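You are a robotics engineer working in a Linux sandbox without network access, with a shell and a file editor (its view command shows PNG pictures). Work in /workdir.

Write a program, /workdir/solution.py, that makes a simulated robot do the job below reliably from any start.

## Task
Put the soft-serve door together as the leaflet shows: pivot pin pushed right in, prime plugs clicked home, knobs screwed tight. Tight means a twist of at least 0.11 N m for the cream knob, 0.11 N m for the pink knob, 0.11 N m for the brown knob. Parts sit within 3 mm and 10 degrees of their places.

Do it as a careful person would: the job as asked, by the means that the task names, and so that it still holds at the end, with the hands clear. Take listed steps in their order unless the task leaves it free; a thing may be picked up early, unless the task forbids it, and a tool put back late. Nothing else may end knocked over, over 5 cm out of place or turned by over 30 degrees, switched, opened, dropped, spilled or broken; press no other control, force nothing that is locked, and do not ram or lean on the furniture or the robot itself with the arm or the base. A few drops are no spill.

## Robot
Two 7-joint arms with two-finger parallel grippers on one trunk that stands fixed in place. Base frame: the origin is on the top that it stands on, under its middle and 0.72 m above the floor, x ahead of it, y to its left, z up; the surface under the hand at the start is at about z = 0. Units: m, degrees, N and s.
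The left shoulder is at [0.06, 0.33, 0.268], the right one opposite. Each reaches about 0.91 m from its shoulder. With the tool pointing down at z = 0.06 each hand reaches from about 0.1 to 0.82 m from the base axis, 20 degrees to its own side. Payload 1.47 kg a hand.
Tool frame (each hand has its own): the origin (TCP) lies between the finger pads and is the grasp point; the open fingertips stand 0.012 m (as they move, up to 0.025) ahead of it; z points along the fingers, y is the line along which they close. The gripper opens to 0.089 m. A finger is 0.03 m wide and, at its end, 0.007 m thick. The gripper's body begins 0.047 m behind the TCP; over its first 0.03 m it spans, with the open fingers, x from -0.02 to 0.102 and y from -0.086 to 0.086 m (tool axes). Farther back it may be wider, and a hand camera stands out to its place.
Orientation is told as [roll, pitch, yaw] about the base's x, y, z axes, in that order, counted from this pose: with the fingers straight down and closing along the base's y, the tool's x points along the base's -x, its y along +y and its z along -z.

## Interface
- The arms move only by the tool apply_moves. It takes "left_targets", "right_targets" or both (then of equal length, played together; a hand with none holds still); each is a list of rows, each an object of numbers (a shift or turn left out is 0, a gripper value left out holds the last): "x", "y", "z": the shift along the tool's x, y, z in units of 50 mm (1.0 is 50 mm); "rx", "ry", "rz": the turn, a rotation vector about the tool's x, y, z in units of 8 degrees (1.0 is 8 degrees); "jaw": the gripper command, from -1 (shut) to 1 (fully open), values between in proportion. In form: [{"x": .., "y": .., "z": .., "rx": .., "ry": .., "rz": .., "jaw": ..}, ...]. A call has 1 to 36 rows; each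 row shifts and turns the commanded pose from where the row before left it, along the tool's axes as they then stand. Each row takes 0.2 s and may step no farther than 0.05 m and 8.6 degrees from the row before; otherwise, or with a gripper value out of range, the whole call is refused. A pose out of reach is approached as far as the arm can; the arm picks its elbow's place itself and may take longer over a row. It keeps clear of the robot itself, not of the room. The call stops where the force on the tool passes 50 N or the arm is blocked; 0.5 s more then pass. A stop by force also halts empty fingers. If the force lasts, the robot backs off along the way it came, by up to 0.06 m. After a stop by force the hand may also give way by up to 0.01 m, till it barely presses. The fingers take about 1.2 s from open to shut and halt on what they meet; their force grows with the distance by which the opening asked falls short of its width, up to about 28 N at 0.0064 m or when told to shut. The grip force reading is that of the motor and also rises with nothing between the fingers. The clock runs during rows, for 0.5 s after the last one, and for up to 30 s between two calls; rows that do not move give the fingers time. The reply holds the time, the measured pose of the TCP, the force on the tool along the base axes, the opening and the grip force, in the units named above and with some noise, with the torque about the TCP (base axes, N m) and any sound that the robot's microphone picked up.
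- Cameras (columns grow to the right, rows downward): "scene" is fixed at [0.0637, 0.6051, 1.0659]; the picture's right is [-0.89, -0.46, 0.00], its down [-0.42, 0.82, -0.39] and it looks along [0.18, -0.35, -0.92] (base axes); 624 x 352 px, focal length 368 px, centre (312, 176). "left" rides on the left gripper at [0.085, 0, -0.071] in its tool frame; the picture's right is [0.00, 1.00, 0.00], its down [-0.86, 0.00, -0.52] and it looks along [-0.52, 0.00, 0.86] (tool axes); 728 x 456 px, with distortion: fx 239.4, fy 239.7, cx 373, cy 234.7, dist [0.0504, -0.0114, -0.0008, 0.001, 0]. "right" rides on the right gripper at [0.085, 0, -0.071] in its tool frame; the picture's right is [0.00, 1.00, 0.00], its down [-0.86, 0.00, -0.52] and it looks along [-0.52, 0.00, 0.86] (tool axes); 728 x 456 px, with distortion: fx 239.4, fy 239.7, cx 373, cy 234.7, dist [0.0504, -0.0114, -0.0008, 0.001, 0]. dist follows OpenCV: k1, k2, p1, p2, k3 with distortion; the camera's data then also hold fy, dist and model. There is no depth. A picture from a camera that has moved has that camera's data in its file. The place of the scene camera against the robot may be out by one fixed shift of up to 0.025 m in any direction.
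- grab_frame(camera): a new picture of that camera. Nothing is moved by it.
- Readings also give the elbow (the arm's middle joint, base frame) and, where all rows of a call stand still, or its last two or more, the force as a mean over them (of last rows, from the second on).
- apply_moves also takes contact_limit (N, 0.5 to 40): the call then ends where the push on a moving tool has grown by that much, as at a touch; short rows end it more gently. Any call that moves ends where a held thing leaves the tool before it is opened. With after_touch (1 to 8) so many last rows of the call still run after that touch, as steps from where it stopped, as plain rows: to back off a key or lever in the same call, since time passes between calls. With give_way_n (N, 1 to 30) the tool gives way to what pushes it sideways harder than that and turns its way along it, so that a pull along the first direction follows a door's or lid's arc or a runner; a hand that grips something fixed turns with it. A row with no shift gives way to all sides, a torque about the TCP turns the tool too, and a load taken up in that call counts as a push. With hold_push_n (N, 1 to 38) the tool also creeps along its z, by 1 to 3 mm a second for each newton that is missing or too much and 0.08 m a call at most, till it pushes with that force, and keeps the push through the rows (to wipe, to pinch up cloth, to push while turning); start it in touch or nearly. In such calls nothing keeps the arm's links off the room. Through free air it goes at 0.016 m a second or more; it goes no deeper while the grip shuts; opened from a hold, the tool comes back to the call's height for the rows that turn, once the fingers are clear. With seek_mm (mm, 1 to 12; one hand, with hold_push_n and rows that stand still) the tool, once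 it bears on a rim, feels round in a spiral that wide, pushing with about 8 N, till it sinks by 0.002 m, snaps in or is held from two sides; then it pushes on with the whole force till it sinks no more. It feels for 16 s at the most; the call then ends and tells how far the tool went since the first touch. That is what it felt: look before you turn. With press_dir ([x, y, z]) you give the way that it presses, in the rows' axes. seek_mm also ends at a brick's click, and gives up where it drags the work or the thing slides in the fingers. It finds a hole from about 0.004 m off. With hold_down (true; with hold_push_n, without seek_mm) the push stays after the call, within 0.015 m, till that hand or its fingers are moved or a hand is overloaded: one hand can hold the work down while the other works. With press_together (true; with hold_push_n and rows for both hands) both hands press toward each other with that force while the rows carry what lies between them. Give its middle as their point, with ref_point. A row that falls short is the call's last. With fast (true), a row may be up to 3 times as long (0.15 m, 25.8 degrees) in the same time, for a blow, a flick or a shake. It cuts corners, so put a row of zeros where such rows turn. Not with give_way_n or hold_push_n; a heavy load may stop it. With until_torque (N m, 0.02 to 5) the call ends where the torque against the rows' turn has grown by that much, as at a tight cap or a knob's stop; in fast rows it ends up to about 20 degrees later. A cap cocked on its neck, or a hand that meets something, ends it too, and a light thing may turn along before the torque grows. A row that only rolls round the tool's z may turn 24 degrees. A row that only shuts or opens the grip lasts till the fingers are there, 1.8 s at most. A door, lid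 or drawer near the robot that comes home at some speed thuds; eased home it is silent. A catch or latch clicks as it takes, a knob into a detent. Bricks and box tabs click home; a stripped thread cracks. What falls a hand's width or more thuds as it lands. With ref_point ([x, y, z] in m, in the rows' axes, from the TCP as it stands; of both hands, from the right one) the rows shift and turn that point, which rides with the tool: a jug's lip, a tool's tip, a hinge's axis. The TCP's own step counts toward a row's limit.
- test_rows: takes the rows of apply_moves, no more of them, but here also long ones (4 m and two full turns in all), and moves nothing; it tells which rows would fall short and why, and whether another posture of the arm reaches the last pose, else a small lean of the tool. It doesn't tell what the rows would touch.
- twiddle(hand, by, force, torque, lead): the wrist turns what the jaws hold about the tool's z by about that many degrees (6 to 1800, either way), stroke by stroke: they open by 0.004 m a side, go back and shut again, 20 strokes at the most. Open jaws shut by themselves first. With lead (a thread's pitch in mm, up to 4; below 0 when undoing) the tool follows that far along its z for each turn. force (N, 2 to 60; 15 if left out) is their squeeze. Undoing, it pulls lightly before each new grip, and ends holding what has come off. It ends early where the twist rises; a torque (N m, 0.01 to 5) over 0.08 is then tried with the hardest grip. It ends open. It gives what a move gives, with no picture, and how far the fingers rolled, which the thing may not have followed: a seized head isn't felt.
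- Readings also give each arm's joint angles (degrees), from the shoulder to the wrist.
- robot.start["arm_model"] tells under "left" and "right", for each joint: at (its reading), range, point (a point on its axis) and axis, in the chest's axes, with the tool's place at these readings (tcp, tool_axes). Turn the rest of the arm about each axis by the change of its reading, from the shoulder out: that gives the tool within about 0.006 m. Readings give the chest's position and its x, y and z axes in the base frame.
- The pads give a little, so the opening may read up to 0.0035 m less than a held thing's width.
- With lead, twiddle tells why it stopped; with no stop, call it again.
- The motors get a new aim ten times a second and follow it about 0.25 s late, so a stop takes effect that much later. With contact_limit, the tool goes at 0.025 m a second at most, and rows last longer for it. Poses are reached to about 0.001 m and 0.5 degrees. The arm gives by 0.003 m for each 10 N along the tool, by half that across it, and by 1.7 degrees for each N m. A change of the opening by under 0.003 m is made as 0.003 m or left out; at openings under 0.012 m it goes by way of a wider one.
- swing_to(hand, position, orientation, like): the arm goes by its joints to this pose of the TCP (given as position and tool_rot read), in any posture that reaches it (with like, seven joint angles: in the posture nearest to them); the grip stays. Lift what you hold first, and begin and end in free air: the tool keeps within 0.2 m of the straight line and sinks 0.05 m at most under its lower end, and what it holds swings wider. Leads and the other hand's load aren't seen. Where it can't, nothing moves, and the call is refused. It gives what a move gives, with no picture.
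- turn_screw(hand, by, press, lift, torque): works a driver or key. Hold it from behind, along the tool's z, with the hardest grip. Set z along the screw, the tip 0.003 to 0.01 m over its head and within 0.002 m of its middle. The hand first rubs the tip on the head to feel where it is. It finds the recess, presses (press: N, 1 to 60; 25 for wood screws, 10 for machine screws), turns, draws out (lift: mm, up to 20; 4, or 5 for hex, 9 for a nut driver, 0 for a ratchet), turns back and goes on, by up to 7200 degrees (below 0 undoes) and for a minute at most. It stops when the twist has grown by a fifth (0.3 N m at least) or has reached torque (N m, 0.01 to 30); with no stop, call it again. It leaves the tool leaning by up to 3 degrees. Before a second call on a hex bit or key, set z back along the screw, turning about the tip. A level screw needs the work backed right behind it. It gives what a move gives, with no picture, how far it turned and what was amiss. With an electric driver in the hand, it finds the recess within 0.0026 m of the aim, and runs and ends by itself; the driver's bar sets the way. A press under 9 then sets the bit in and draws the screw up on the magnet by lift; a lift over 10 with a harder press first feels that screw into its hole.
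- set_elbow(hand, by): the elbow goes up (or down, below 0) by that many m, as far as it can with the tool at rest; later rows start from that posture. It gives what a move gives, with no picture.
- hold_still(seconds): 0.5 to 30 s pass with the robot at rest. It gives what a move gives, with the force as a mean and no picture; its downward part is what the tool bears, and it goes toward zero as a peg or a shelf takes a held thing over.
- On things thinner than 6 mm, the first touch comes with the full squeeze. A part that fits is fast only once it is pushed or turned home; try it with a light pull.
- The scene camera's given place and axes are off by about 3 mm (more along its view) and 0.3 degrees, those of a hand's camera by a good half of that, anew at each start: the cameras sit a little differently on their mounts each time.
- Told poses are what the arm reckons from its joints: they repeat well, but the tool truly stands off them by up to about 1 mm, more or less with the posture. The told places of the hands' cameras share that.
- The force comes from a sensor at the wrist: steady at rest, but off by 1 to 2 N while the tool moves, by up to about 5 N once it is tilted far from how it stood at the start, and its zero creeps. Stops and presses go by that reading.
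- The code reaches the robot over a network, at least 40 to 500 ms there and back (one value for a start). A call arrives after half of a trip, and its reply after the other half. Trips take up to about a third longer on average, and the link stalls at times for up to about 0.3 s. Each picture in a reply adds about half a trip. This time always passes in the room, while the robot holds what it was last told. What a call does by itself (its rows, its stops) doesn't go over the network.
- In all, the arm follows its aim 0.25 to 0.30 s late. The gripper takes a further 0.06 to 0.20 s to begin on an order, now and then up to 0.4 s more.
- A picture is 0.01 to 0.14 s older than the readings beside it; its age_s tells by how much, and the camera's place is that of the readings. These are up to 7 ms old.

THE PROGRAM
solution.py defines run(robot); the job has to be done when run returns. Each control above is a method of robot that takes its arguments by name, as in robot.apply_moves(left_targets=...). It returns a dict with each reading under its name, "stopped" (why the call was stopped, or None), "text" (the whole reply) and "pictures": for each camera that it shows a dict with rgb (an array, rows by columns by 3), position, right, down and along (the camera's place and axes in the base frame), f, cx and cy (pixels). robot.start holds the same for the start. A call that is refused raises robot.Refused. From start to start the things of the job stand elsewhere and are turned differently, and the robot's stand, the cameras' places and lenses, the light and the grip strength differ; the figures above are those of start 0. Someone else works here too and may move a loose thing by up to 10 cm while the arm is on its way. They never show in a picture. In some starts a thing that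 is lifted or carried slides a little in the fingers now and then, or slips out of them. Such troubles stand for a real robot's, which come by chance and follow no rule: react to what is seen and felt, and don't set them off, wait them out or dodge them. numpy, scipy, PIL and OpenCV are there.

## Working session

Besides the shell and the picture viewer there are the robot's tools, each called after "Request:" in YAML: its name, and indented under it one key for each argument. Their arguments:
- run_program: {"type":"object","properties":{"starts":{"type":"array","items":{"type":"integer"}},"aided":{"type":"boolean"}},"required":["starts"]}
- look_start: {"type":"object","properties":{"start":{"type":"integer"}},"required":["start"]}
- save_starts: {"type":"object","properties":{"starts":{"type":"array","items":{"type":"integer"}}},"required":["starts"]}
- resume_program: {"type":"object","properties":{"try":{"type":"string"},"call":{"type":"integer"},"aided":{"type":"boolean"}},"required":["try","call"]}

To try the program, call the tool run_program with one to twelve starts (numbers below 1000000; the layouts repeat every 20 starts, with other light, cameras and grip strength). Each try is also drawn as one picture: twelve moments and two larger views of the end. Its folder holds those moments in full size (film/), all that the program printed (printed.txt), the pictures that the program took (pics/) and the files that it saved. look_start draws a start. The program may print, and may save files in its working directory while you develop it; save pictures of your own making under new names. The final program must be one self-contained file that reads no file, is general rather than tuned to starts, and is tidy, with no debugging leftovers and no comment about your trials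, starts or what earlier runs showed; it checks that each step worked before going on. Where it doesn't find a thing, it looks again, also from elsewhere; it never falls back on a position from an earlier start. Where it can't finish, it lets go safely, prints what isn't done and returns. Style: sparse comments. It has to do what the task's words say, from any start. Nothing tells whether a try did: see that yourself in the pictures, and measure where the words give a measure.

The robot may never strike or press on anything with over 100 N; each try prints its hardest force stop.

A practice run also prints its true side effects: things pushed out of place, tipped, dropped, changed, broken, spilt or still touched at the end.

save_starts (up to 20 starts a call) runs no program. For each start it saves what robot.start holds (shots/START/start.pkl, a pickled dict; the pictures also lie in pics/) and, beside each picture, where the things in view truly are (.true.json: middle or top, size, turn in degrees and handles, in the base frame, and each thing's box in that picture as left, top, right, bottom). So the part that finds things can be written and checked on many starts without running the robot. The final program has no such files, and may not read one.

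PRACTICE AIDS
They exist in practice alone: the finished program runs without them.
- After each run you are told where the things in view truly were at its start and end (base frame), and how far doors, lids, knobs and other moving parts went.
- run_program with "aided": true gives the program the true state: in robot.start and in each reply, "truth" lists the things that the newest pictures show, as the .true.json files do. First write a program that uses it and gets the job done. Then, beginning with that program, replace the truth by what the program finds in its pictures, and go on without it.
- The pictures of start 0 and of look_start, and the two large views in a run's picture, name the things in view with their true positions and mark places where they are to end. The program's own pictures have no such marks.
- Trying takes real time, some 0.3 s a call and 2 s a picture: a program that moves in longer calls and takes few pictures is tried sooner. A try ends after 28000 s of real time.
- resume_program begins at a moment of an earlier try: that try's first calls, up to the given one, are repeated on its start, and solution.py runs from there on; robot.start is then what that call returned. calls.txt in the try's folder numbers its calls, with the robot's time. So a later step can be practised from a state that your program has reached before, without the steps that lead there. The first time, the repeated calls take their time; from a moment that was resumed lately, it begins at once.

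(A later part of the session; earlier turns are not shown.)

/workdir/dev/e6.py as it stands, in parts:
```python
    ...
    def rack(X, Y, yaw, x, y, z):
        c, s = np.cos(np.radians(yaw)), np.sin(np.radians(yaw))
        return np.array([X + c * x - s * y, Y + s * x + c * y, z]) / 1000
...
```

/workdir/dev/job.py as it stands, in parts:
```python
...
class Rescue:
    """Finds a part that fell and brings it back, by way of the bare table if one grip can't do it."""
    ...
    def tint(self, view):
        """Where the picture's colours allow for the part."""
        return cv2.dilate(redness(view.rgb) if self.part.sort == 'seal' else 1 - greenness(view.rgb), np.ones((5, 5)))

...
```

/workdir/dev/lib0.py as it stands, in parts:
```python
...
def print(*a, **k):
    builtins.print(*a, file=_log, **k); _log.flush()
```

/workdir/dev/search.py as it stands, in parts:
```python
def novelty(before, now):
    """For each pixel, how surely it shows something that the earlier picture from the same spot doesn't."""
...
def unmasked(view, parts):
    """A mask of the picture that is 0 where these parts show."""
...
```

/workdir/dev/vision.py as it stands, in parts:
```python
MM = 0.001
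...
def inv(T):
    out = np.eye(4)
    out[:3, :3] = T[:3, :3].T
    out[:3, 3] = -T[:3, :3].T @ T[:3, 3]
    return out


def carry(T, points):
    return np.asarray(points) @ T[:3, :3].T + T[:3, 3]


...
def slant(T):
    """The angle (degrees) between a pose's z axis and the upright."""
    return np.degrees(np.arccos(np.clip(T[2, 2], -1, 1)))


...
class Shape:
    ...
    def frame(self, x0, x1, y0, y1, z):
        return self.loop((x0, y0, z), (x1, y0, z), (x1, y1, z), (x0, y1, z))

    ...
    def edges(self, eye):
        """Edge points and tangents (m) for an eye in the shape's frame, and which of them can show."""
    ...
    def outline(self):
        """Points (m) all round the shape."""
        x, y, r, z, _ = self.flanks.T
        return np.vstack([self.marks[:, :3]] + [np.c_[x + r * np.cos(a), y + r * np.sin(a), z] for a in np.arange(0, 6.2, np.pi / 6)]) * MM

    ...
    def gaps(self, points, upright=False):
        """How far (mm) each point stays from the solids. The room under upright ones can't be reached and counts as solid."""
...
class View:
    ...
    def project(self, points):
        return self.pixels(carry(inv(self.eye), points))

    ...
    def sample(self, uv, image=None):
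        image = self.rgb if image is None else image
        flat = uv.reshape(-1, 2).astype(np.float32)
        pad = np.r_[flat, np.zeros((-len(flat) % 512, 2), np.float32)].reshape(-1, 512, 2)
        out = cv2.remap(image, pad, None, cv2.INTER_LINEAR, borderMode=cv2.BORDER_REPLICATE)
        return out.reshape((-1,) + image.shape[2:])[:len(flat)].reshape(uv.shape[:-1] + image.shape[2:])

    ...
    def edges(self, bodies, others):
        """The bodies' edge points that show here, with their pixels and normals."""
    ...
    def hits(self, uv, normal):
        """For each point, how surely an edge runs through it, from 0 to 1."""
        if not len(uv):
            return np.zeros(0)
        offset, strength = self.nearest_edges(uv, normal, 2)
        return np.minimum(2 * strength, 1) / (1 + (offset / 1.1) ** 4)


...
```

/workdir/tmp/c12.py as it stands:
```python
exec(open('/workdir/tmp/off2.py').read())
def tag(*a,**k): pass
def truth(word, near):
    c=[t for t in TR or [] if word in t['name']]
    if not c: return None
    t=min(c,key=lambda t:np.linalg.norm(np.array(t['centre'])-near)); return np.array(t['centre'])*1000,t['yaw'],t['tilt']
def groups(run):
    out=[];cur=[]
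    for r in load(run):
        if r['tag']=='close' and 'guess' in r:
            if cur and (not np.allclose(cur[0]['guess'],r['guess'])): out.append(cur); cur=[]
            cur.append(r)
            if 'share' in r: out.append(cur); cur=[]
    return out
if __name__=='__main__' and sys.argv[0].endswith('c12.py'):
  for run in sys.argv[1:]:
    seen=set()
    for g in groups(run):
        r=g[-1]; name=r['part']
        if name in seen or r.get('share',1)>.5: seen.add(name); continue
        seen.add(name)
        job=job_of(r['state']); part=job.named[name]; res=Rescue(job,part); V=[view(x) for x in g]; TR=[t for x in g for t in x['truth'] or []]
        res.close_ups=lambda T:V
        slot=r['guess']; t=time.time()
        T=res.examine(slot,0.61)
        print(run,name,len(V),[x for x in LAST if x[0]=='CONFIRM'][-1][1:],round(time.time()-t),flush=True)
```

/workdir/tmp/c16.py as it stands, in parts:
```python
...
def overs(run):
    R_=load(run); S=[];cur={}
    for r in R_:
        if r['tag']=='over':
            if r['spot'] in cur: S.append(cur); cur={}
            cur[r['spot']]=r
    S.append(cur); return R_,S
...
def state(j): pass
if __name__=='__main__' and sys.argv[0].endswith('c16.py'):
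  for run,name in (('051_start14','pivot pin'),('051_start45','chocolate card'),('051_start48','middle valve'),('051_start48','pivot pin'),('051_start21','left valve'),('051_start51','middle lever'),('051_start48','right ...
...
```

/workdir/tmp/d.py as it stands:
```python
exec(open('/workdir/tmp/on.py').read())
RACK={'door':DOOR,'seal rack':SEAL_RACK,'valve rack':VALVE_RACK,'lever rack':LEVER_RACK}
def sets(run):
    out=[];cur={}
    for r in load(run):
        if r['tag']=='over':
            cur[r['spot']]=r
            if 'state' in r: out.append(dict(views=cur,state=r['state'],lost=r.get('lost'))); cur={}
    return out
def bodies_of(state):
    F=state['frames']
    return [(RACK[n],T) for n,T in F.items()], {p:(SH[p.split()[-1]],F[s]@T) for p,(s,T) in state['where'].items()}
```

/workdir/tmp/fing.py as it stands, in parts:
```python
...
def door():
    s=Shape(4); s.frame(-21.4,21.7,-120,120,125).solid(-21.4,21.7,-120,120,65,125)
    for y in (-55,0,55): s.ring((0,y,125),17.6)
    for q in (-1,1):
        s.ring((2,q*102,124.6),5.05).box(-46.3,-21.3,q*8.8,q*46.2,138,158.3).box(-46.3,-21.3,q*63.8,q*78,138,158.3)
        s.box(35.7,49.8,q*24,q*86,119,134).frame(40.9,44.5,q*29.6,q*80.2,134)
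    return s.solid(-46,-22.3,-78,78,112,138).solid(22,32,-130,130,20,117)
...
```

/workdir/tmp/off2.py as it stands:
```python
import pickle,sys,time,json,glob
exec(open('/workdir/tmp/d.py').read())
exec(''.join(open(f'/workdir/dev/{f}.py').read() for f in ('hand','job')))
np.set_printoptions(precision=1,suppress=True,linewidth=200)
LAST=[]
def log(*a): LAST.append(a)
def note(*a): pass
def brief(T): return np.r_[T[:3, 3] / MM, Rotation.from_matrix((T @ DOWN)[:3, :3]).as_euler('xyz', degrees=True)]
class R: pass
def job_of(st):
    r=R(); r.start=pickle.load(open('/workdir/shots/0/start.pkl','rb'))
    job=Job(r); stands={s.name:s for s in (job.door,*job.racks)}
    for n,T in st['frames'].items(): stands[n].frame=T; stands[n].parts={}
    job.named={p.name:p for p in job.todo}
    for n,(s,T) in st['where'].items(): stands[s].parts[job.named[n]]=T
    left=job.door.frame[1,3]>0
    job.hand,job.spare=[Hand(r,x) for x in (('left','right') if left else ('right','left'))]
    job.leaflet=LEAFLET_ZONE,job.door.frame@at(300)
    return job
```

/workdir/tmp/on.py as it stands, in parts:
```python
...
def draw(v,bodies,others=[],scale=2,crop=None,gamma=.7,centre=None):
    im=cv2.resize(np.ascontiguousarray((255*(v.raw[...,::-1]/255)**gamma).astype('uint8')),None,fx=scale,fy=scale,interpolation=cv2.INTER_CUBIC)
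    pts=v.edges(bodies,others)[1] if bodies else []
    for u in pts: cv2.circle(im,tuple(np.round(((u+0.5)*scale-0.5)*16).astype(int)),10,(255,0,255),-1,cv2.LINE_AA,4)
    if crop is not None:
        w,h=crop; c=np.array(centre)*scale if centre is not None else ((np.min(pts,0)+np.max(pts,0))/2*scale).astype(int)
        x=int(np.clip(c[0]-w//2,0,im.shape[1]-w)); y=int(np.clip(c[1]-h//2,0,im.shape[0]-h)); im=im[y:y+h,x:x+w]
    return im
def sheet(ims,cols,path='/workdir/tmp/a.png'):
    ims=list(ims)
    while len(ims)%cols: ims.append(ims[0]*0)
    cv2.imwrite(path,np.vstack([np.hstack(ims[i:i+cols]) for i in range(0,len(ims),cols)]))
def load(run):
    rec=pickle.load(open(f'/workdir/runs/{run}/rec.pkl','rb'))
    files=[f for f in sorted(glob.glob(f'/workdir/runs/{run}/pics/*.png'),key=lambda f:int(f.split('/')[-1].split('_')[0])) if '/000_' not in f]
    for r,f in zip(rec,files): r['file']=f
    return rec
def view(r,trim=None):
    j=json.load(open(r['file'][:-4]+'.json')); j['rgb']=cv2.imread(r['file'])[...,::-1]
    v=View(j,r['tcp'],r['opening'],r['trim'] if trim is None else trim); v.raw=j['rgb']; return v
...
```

```bash
cd /workdir; grep -n 'force on the tool passed\|passes\|passed' runs/052_start21/log.txt | head -3 | cut -c1-330; n=$(grep -n 'passed' runs/052_start21/log.txt | head -1 | cut -d: -f1); sed -n "$((n-16)),$((n+3))p" runs/052_start21/log.txt | cut -c1-200; grep -n REFUSED runs/052_start21/log.txt | head -4; grep -c . runs/052_start21/log.txt; grep -m3 -i 'refus' runs/052_start21/calls.txt | cut -c1-300
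```

```text
1876:2647     move<rise [ 273.4  304.4  151.5    0.2  -38.6 -179.8] w 62.0 27.2 F [-0.9, -0.4, 0.1] q [  4  -9   0 142   3  86   3] stopped in row 2 (left hand): the force on the tool passed its limit at 51 N (the readings are from after the stop); the commanded pose is now the measured one
1877:2648     swing<travel<<genexpr> [277.  304.8 150.3   1.9 -38.7 173. ] w 62.7 27.5 F [3.5, 0.5, 0.0] q [  5  -8   1 141   1  86  -1] stopped (left hand): the force on the tool passed its limit at 72 N (the readings are from after the stop); the commanded pose is now the measured one
1878:2649     move<rise [276.8 304.7 150.6   1.6 -38.6 173.5] w 62.7 28.0 F [-0.9, -0.3, 0.1] q [  5  -9   1 141   1  86  -1] stopped in row 2 (left hand): the force on the tool passed its limit at 50 N (the readings are from after the stop); the commanded pose is now the measured one
2618     picture 382
2620     move<rise [259.1 267.1 329.9  -0.1  -0.  162.6] w 88.8 0.2 F [-0.8, -0.2, 0.1] q [ 16 -54   1 141   1  93  -1] 
2622     swing<travel<close_ups [ 259.1  267.3  329.6   -0.1   -0.2 -127.2] w 88.8 0.1 F [-0.8, 0.0, 0.0] q [ 16 -54   1 141   1  93  69] 
2623     move<travel [ 259.6  267.7  222.8   -0.1   -0.2 -127.4] w 88.8 0.1 F [-0.9, -0.1, 0.0] q [ 16 -57   1 160   1  77  69] 
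2623     picture 383
2623 CONFIRM 0.71 [273. 305. 108.] 90 e 358
2623 UP 0
2623 PLAN lie 1 60 [ 274.  306.  151.    0.  -39. -180.] [26.7 13. ]
2628     jaws<retrieve [ 259.6  267.7  222.9   -0.1   -0.2 -127.4] w 68.6 0.1 F [-0.9, -0.2, 0.0] q [ 16 -57   1 160   1  77  69] 
2629     move<rise [ 259.   267.6  329.7    0.    -0.1 -127.4] w 68.6 0.1 F [-0.8, -0.4, -0.1] q [ 16 -54   0 141   1  93  69] 
2632     swing<travel<retrieve [ 273.9  305.5  329.7    0.   -38.8 -179.5] w 68.6 0.0 F [-0.8, -0.1, 0.0] q [  4 -18   0 120   3 117   4] 
2632     move<travel [ 273.9  305.5  329.7    0.   -38.8 -179.5] w 68.6 0.0 F [-0.9, 0.0, 0.0] q [  4 -18   0 120   3 117   4] 
2640     move<retrieve [ 273.4  305.6  171.2    0.   -38.9 -179.5] w 68.6 0.0 F [-0.9, 0.1, 0.3] q [  4 -11   0 140   3  90   3] 
2643     move<retrieve [ 273.4  305.2  151.4    0.   -38.8 -179.5] w 68.6 0.1 F [-0.8, 0.0, 0.4] q [  4  -9   0 142   3  86   3] 
2645     jaws<take [ 273.5  304.5  151.5    0.2  -38.8 -179.8] w 62.0 27.6 F [-1.0, -4.3, 0.1] q [  4  -9   0 142   3  86   3] 
2646     move<take [ 273.5  304.5  151.5    0.2  -38.8 -179.8] w 62.0 27.6 F [-1.0, -0.5, -0.1] q [  4  -9   0 142   3  86   3] stopped in row 1 (left hand): CONTACT
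2647     move<rise [ 273.4  304.4  151.5    0.2  -38.6 -179.8] w 62.0 27.2 F [-0.9, -0.4, 0.1] q [  4  -9   0 142   3  86   3] stopped in row 2 (left hand): the force on the tool passed its limit at 5
2648     swing<travel<<genexpr> [277.  304.8 150.3   1.9 -38.7 173. ] w 62.7 27.5 F [3.5, 0.5, 0.0] q [  5  -8   1 141   1  86  -1] stopped (left hand): the force on the tool passed its limit at 72 N 
2649     move<rise [276.8 304.7 150.6   1.6 -38.6 173.5] w 62.7 28.0 F [-0.9, -0.3, 0.1] q [  5  -9   1 141   1  86  -1] stopped in row 2 (left hand): the force on the tool passed its limit at 50 N (t
2650     swing<travel<<genexpr> [279.1 305.5 149.3   4.1 -38.4 167.5] w 63.7 28.7 F [0.8, 1.4, -0.4] q [  5  -8   1 141   0  86  -5] stopped (left hand): the force on the tool passed its limit at 67 N
1085:1458 REFUSED [  51.9 -172.2  330.     0.    -0.    19.1]
1086:1458 REFUSED [  52.9 -112.2  330.     0.    -0.    89.1]
1087:1458 REFUSED [  51.9 -172.2  330.     0.    -0.    89.1]
1088:1458 REFUSED [  52.9 -112.2  330.    -0.     0.   159.1]
1909
```

```bash
cd /workdir; cat > tmp/v1.py <<'E'
exec(open('/workdir/tmp/off2.py').read())
ims=[]
def show(run,part,pred,scale=2,k=0,n=1):
    R_=load(run); i=[i for i,r in enumerate(R_) if r.get('part')==part and 'share' in r and r['share'] and pred(r)][k]
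    T=R_[i]['found']; sh=SH[part.split()[-1]]
    for r in R_[i-n+1:i+1]:
        v=view(r); ims.append(draw(v,[(sh,T)],scale=scale,crop=(310,300),centre=v.project(carry(T,[(0,0,.03)]))[0].astype(int)))
if sys.argv[0].endswith('v1.py'):
  show('052_start14','right liner',lambda r:r['share']>.5,n=2); show('052_start14','right liner',lambda r:.45<r['share']<.5)
  show('052_start30','left lever',lambda r:r['share']>.5)
  show('052_start21','vanilla card',lambda r:r['share']>.54,k=0); show('052_start21','vanilla card',lambda r:r['share']>.66,k=0); show('052_start21','vanilla card',lambda r:r['share']>.66,k=1)
  R_=[r for r in load('052_start21') if r['tag']=='over' and r['spot']==(260,-300)]; v=view(R_[-1]); ims.append(draw(v,[],scale=2,crop=(310,300),centre=v.project(np.array([[.053,-.112,0]]))[0].astype(int)))
  sheet(ims,4)
E
python3 tmp/v1.py
```

```text
(no output)
```

View /workdir/tmp/a.png

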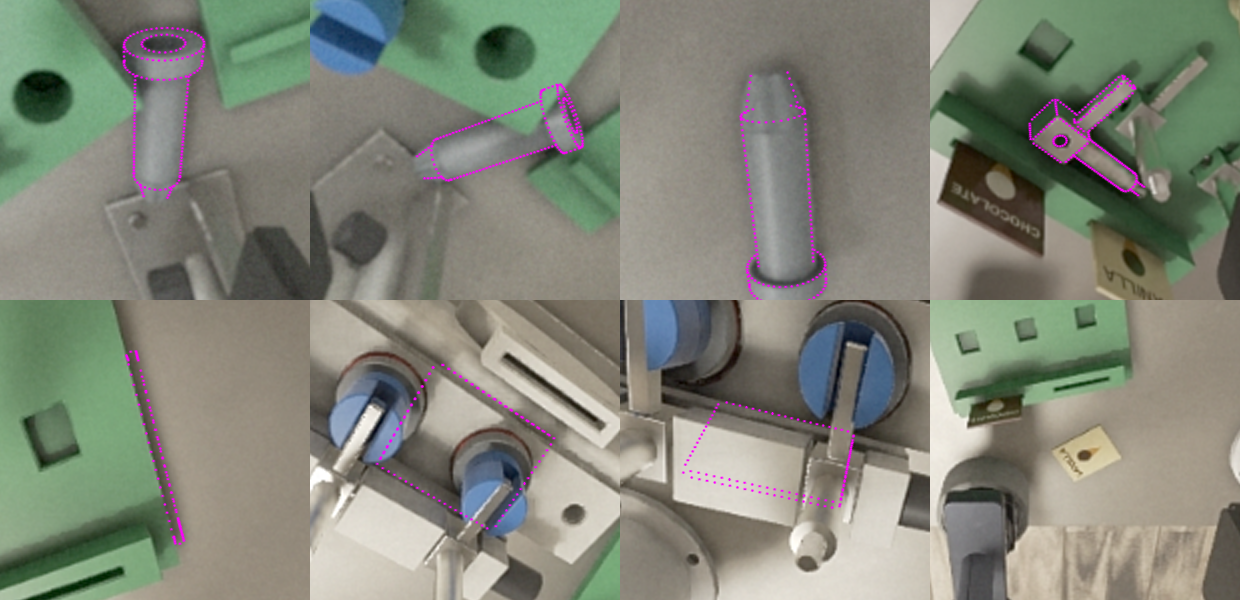

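```bash
cd /workdir; grep -h 'move<take' runs/0{33,40,44,50}*/log.txt | grep -c CONTACT; grep -h 'move<take' runs/0{33,40,44,50}*/log.txt | grep -c .;  grep -h 'move<take' runs/0{33,40,44,50,51,52}*/log.txt | grep CONTACT | cut -c1-140 | head -8; grep -c 'passed its limit' runs/0{40,44,49,50,51,52}*/log.txt | grep -v ':0'; cat > tmp/c17.py <<'E'
exec(open('/workdir/tmp/c16.py').read().split("if __name__=='__main__' and sys.argv[0].endswith('c16.py')")[0])
from scipy.spatial import cKDTree
out=[]
for run in sys.argv[2:]:
    run=run.split('/')[-1]; R_,S=overs(run); B={k:view(r) for k,r in S[0].items()}; cache={}
    for g in groups(run):
        r=g[-1]
        if r.get('share',0)<.4 or r.get('found') is None: continue
        T=r['found']; job=job_of(r['state']); part=job.named[r['part']]; res=Rescue(job,part); V=[view(x) for x in g]
        TR=[t for x in g for t in x['truth'] or []]; c=carry(T,(15.5*MM*(part.sort=='lever'),0,res.length/2*MM)); t=truth(part.sort,c)
        e=np.linalg.norm(t[0]-c*1000) if t else 999
        bodies=job.bodies(); pts=carry(T,res.shape.outline())
        buried=np.mean(np.min([s.gaps(carry(inv(Bd),pts+Z*.002)) for s,Bd in bodies],0)==0)
        H=[];K=[]
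        for v in V:
            _,uv,n=v.edges([(res.shape,T)],bodies)
            if not len(uv): continue
            _,ku,kn=v.edges(bodies,[(res.shape,T)]); h=v.hits(uv,n)
            d=np.abs(((uv[:,None]-ku)*kn).sum(2)); near=(d<2)&(np.linalg.norm(uv[:,None]-ku,axis=2)<7)&(np.abs(n@kn.T)>.95)
            H+=list(h);K+=list(near.any(1))
        H,K=np.array(H),np.array(K)
        s=min((s for s in S[1:] if any(x.get('lost')==r['part'] for x in s.values())),key=lambda s:abs(list(s.values())[-1]['clock']+60-r['clock']),default=None)
        nov=n_=-1
        if s and abs(list(s.values())[-1]['clock']+60-r['clock'])<130:
            if id(s) not in cache: cache={id(s):[(v,novelty(B[k],v)*res.tint(v)) for k,x in s.items() if k in B for v in [view(x)]]}
            moved=[(p.kind.shape,job.door.frame@Tp) for p,Tp in job.door.parts.items()]+[(p.kind.shape,p.rack.frame@p.slot) for p in job.todo if p not in p.rack.parts]
            vals=[]
            for v,nw in cache[id(s)]:
                _,uv,_=v.edges([(res.shape,T)],bodies)
                if len(uv): vals+=list(v.sample(uv,nw)[v.sample(uv,unmasked(v,moved))>0])
            nov,n_=np.sum(vals)/(len(vals)+20),len(vals)
        out.append((run[-6:],r['part'],round(e),r['share'],buried,slant(T),K.mean(),np.where(K,.3,H).mean()/H.mean()*r['share'],nov,n_,len(V)))
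pickle.dump(out,open(sys.argv[1],'wb'))
E
python3 tmp/c17.py tmp/s1.pkl runs/051_* & python3 tmp/c17.py tmp/s2.pkl runs/052_*; wait; cat > tmp/c18.py <<'E'
import pickle,numpy as np
o=pickle.load(open('/workdir/tmp/s1.pkl','rb'))+pickle.load(open('/workdir/tmp/s2.pkl','rb'))
f=lambda x:f"{x[1].split()[-1][:3]} s{x[3]:.2f} b{x[4]:.2f} t{x[5]:.0f} k{x[7]:.2f} n{x[8]:.2f}"
T=[x for x in o if x[2]<=4]; F=[x for x in o if x[2]>4 and not(x[2]>300 and x[3]>.7 and 'card' not in x[1])and not('plug' in x[1] and '48' in x[0] and x[3]>.6)]
print(len(T),len(F)); print('TRUE low',' | '.join(f(x) for x in sorted(T,key=lambda x:x[7])[:14])); print('TRUE buried',' | '.join(f(x) for x in sorted((x for x in T if abs(x[5]-90)<55),key=lambda x:-x[4])[:5]))
print('TRUE nov',' | '.join(f(x) for x in sorted((x for x in T if x[8]>=0),key=lambda x:x[8])[:10]))
print('FALSE',' | '.join(f(x)+f' e{x[2]}' for x in sorted(F,key=lambda x:-x[3])[:45]))
E
python3 tmp/c18.py
```

```text
0
350
2646     move<take [ 273.5  304.5  151.5    0.2  -38.8 -179.8] w 62.0 27.6 F [-1.0, -0.5, -0.1] q [  4  -9   0 142   3  86   3] stopped in r
runs/049_start48/log.txt:1
runs/052_start21/log.txt:22
119 68
TRUE low lin s0.44 b0.00 t85 k0.44 n0.87 | lin s0.44 b0.00 t86 k0.44 n0.87 | lin s0.45 b0.00 t86 k0.45 n0.82 | lin s0.45 b0.00 t87 k0.45 n0.91 | lin s0.46 b0.00 t86 k0.46 n0.90 | lin s0.46 b0.00 t86 k0.46 n0.90 | lin s0.46 b0.00 t86 k0.46 n0.90 | lin s0.46 b0.00 t86 k0.46 n0.91 | lin s0.47 b0.00 t87 k0.47 n0.87 | lin s0.48 b0.00 t86 k0.48 n0.80 | lin s0.48 b0.00 t86 k0.48 n0.79 | lin s0.49 b0.00 t86 k0.49 n0.87 | lin s0.49 b0.00 t86 k0.49 n0.90 | lin s0.53 b0.00 t85 k0.53 n0.91
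TRUE buried car s0.95 b0.18 t90 k0.95 n-1.00 | pin s0.75 b0.09 t90 k0.75 n-1.00 | pin s0.75 b0.09 t90 k0.75 n-1.00 | pin s0.74 b0.09 t90 k0.74 n-1.00 | pin s0.77 b0.08 t90 k0.77 n0.00
TRUE nov val s0.85 b0.36 t1 k0.85 n0.00 | val s0.76 b0.35 t0 k0.75 n0.00 | pin s0.77 b0.08 t90 k0.77 n0.00 | pin s0.69 b0.00 t88 k0.69 n0.09 | lev s0.66 b0.00 t94 k0.66 n0.21 | car s0.79 b0.00 t90 k0.79 n0.28 | lev s0.67 b0.00 t94 k0.67 n0.37 | lev s0.78 b0.00 t59 k0.78 n0.69 | lev s0.82 b0.00 t59 k0.81 n0.69 | lev s0.82 b0.00 t60 k0.81 n0.71
FALSE car s0.71 b0.13 t90 k0.36 n-1.00 e358 | car s0.68 b0.00 t91 k0.63 n-1.00 e253 | car s0.67 b0.49 t93 k0.59 n-1.00 e261 | plu s0.66 b0.00 t11 k0.66 n0.90 e999 | car s0.66 b0.22 t142 k0.49 n-1.00 e322 | plu s0.65 b0.00 t14 k0.65 n0.90 e999 | plu s0.64 b0.00 t13 k0.64 n0.91 e999 | plu s0.64 b0.00 t12 k0.64 n0.93 e999 | car s0.63 b0.00 t85 k0.40 n-1.00 e140 | car s0.62 b0.00 t84 k0.33 n-1.00 e140 | car s0.61 b0.00 t84 k0.35 n-1.00 e141 | car s0.59 b0.00 t75 k0.35 n-1.00 e138 | car s0.56 b0.32 t155 k0.31 n-1.00 e18 | car s0.55 b0.21 t89 k0.41 n-1.00 e364 | plu s0.55 b0.00 t83 k0.55 n0.89 e999 | car s0.55 b0.00 t100 k0.33 n-1.00 e138 | car s0.54 b0.30 t105 k0.40 n-1.00 e255 | pin s0.54 b0.09 t90 k0.42 n0.27 e322 | plu s0.54 b0.00 t84 k0.54 n0.92 e999 | lev s0.52 b0.01 t23 k0.53 n0.67 e9 | pin s0.52 b0.16 t90 k0.28 n0.07 e316 | lev s0.52 b0.00 t20 k0.52 n0.69 e9 | pin s0.52 b0.16 t90 k0.35 n0.07 e316 | pin s0.51 b0.13 t90 k0.38 n0.35 e342 | pin s0.51 b0.15 t90 k0.32 n0.07 e316 | pin s0.51 b0.26 t97 k0.49 n0.61 e329 | pin s0.50 b0.05 t90 k0.36 n0.36 e342 | lev s0.50 b0.00 t21 k0.50 n0.66 e9 | pin s0.50 b0.07 t89 k0.34 n0.37 e339 | lev s0.50 b0.12 t73 k0.35 n0.70 e73 | plu s0.49 b0.67 t90 k0.41 n0.20 e999 | pin s0.49 b0.21 t90 k0.41 n0.37 e340 | lev s0.49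 b0.30 t94 k0.29 n0.64 e84 | plu s0.48 b0.44 t101 k0.23 n0.63 e999 | car s0.47 b0.21 t106 k0.43 n-1.00 e256 | car s0.47 b0.00 t90 k0.27 n-1.00 e267 | lev s0.47 b0.28 t81 k0.44 n0.44 e63 | plu s0.47 b0.00 t72 k0.47 n0.74 e999 | lev s0.46 b0.31 t94 k0.28 n0.74 e85 | car s0.46 b0.00 t101 k0.31 n-1.00 e145 | lev s0.46 b0.03 t17 k0.46 n0.50 e6 | plu s0.46 b0.65 t93 k0.32 n0.15 e999 | car s0.46 b0.33 t91 k0.27 n-1.00 e258 | car s0.46 b0.34 t91 k0.28 n-1.00 e258 | car s0.46 b0.16 t162 k0.38 n-1.00 e356
```

```bash
cd /workdir; ls; ls dev; wc -l dev/*.py; cat build.sh final.sh mk.sh
```

```text
build.sh
dev
ex.sh
final.sh
lg.sh
mk.sh
pics
rs.sh
runs
shots
sm.sh
solution.py
start0
tmp
debug.py
e1.py
e10.py
e11.py
e12.py
e13.py
e14.py
e15.py
e16.py
e17.py
e18.py
e19.py
e2.py
e20.py
e21.py
e22.py
e23.py
e24.py
e25.py
e26.py
e27.py
e3.py
e4.py
e5.py
e6.py
e7.py
e8.py
e9.py
hand.py
hand0.py
hand_v4.py
head.py
job.py
job_v1.py
job_v2.py
job_v3.py
job_v4.py
job_v5.py
kin.py
lib0.py
models.py
search.py
search_v2.py
vision.py
    67 dev/debug.py
    15 dev/e1.py
    30 dev/e10.py
    20 dev/e11.py
    17 dev/e12.py
    14 dev/e13.py
    23 dev/e14.py
    13 dev/e15.py
    31 dev/e16.py
    56 dev/e17.py
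    10 dev/e18.py
    25 dev/e19.py
    14 dev/e2.py
     7 dev/e20.py
    17 dev/e21.py
    21 dev/e22.py
    30 dev/e23.py
    31 dev/e24.py
    34 dev/e25.py
    11 dev/e26.py
    15 dev/e27.py
    15 dev/e3.py
    23 dev/e4.py
    27 dev/e5.py
    42 dev/e6.py
    13 dev/e7.py
    15 dev/e8.py
    30 dev/e9.py
   154 dev/hand.py
    99 dev/hand0.py
   140 dev/hand_v4.py
    11 dev/head.py
   915 dev/job.py
   370 dev/job_v1.py
   511 dev/job_v2.py
   707 dev/job_v3.py
   730 dev/job_v4.py
   871 dev/job_v5.py
    54 dev/kin.py
    39 dev/lib0.py
    66 dev/models.py
   106 dev/search.py
    88 dev/search_v2.py
   423 dev/vision.py
  5950 total
#!/bin/bash
cd /workdir; ./mk.sh head.py debug.py vision.py models.py search.py hand.py job.py; python3 -m pyflakes solution.py 2>/dev/null | head; python3 -c "import ast;ast.parse(open('solution.py').read())"
#!/bin/bash
cd /workdir/dev; cat head.py vision.py models.py search.py hand.py job.py | grep -v '# dev$' | cat -s | python3 -c "
import sys,re
s=sys.stdin.read()
s=re.sub(r'\n+(?=(def |class |@))','\n\n\n',s); s=re.sub(r'(\n@\w+)\n+',r'\1\n',s)
s=re.sub(r'(\n {4,}[^\n]*\n)\n(?=[A-Z_]+ = )',r'\1\n\n',s)
open('../solution.py','w').write(s)"
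cd ..; python3 -m pyflakes solution.py; python3 -c "import ast;ast.parse(open('solution.py').read())"; grep -nE '\b(log|tag|truth|seen|note)\(' solution.py | grep -v 'self.note\|hand.note\|def note'; wc -l solution.py
#!/bin/bash
cd /workdir/dev; cat "$@" > ../solution.py
```

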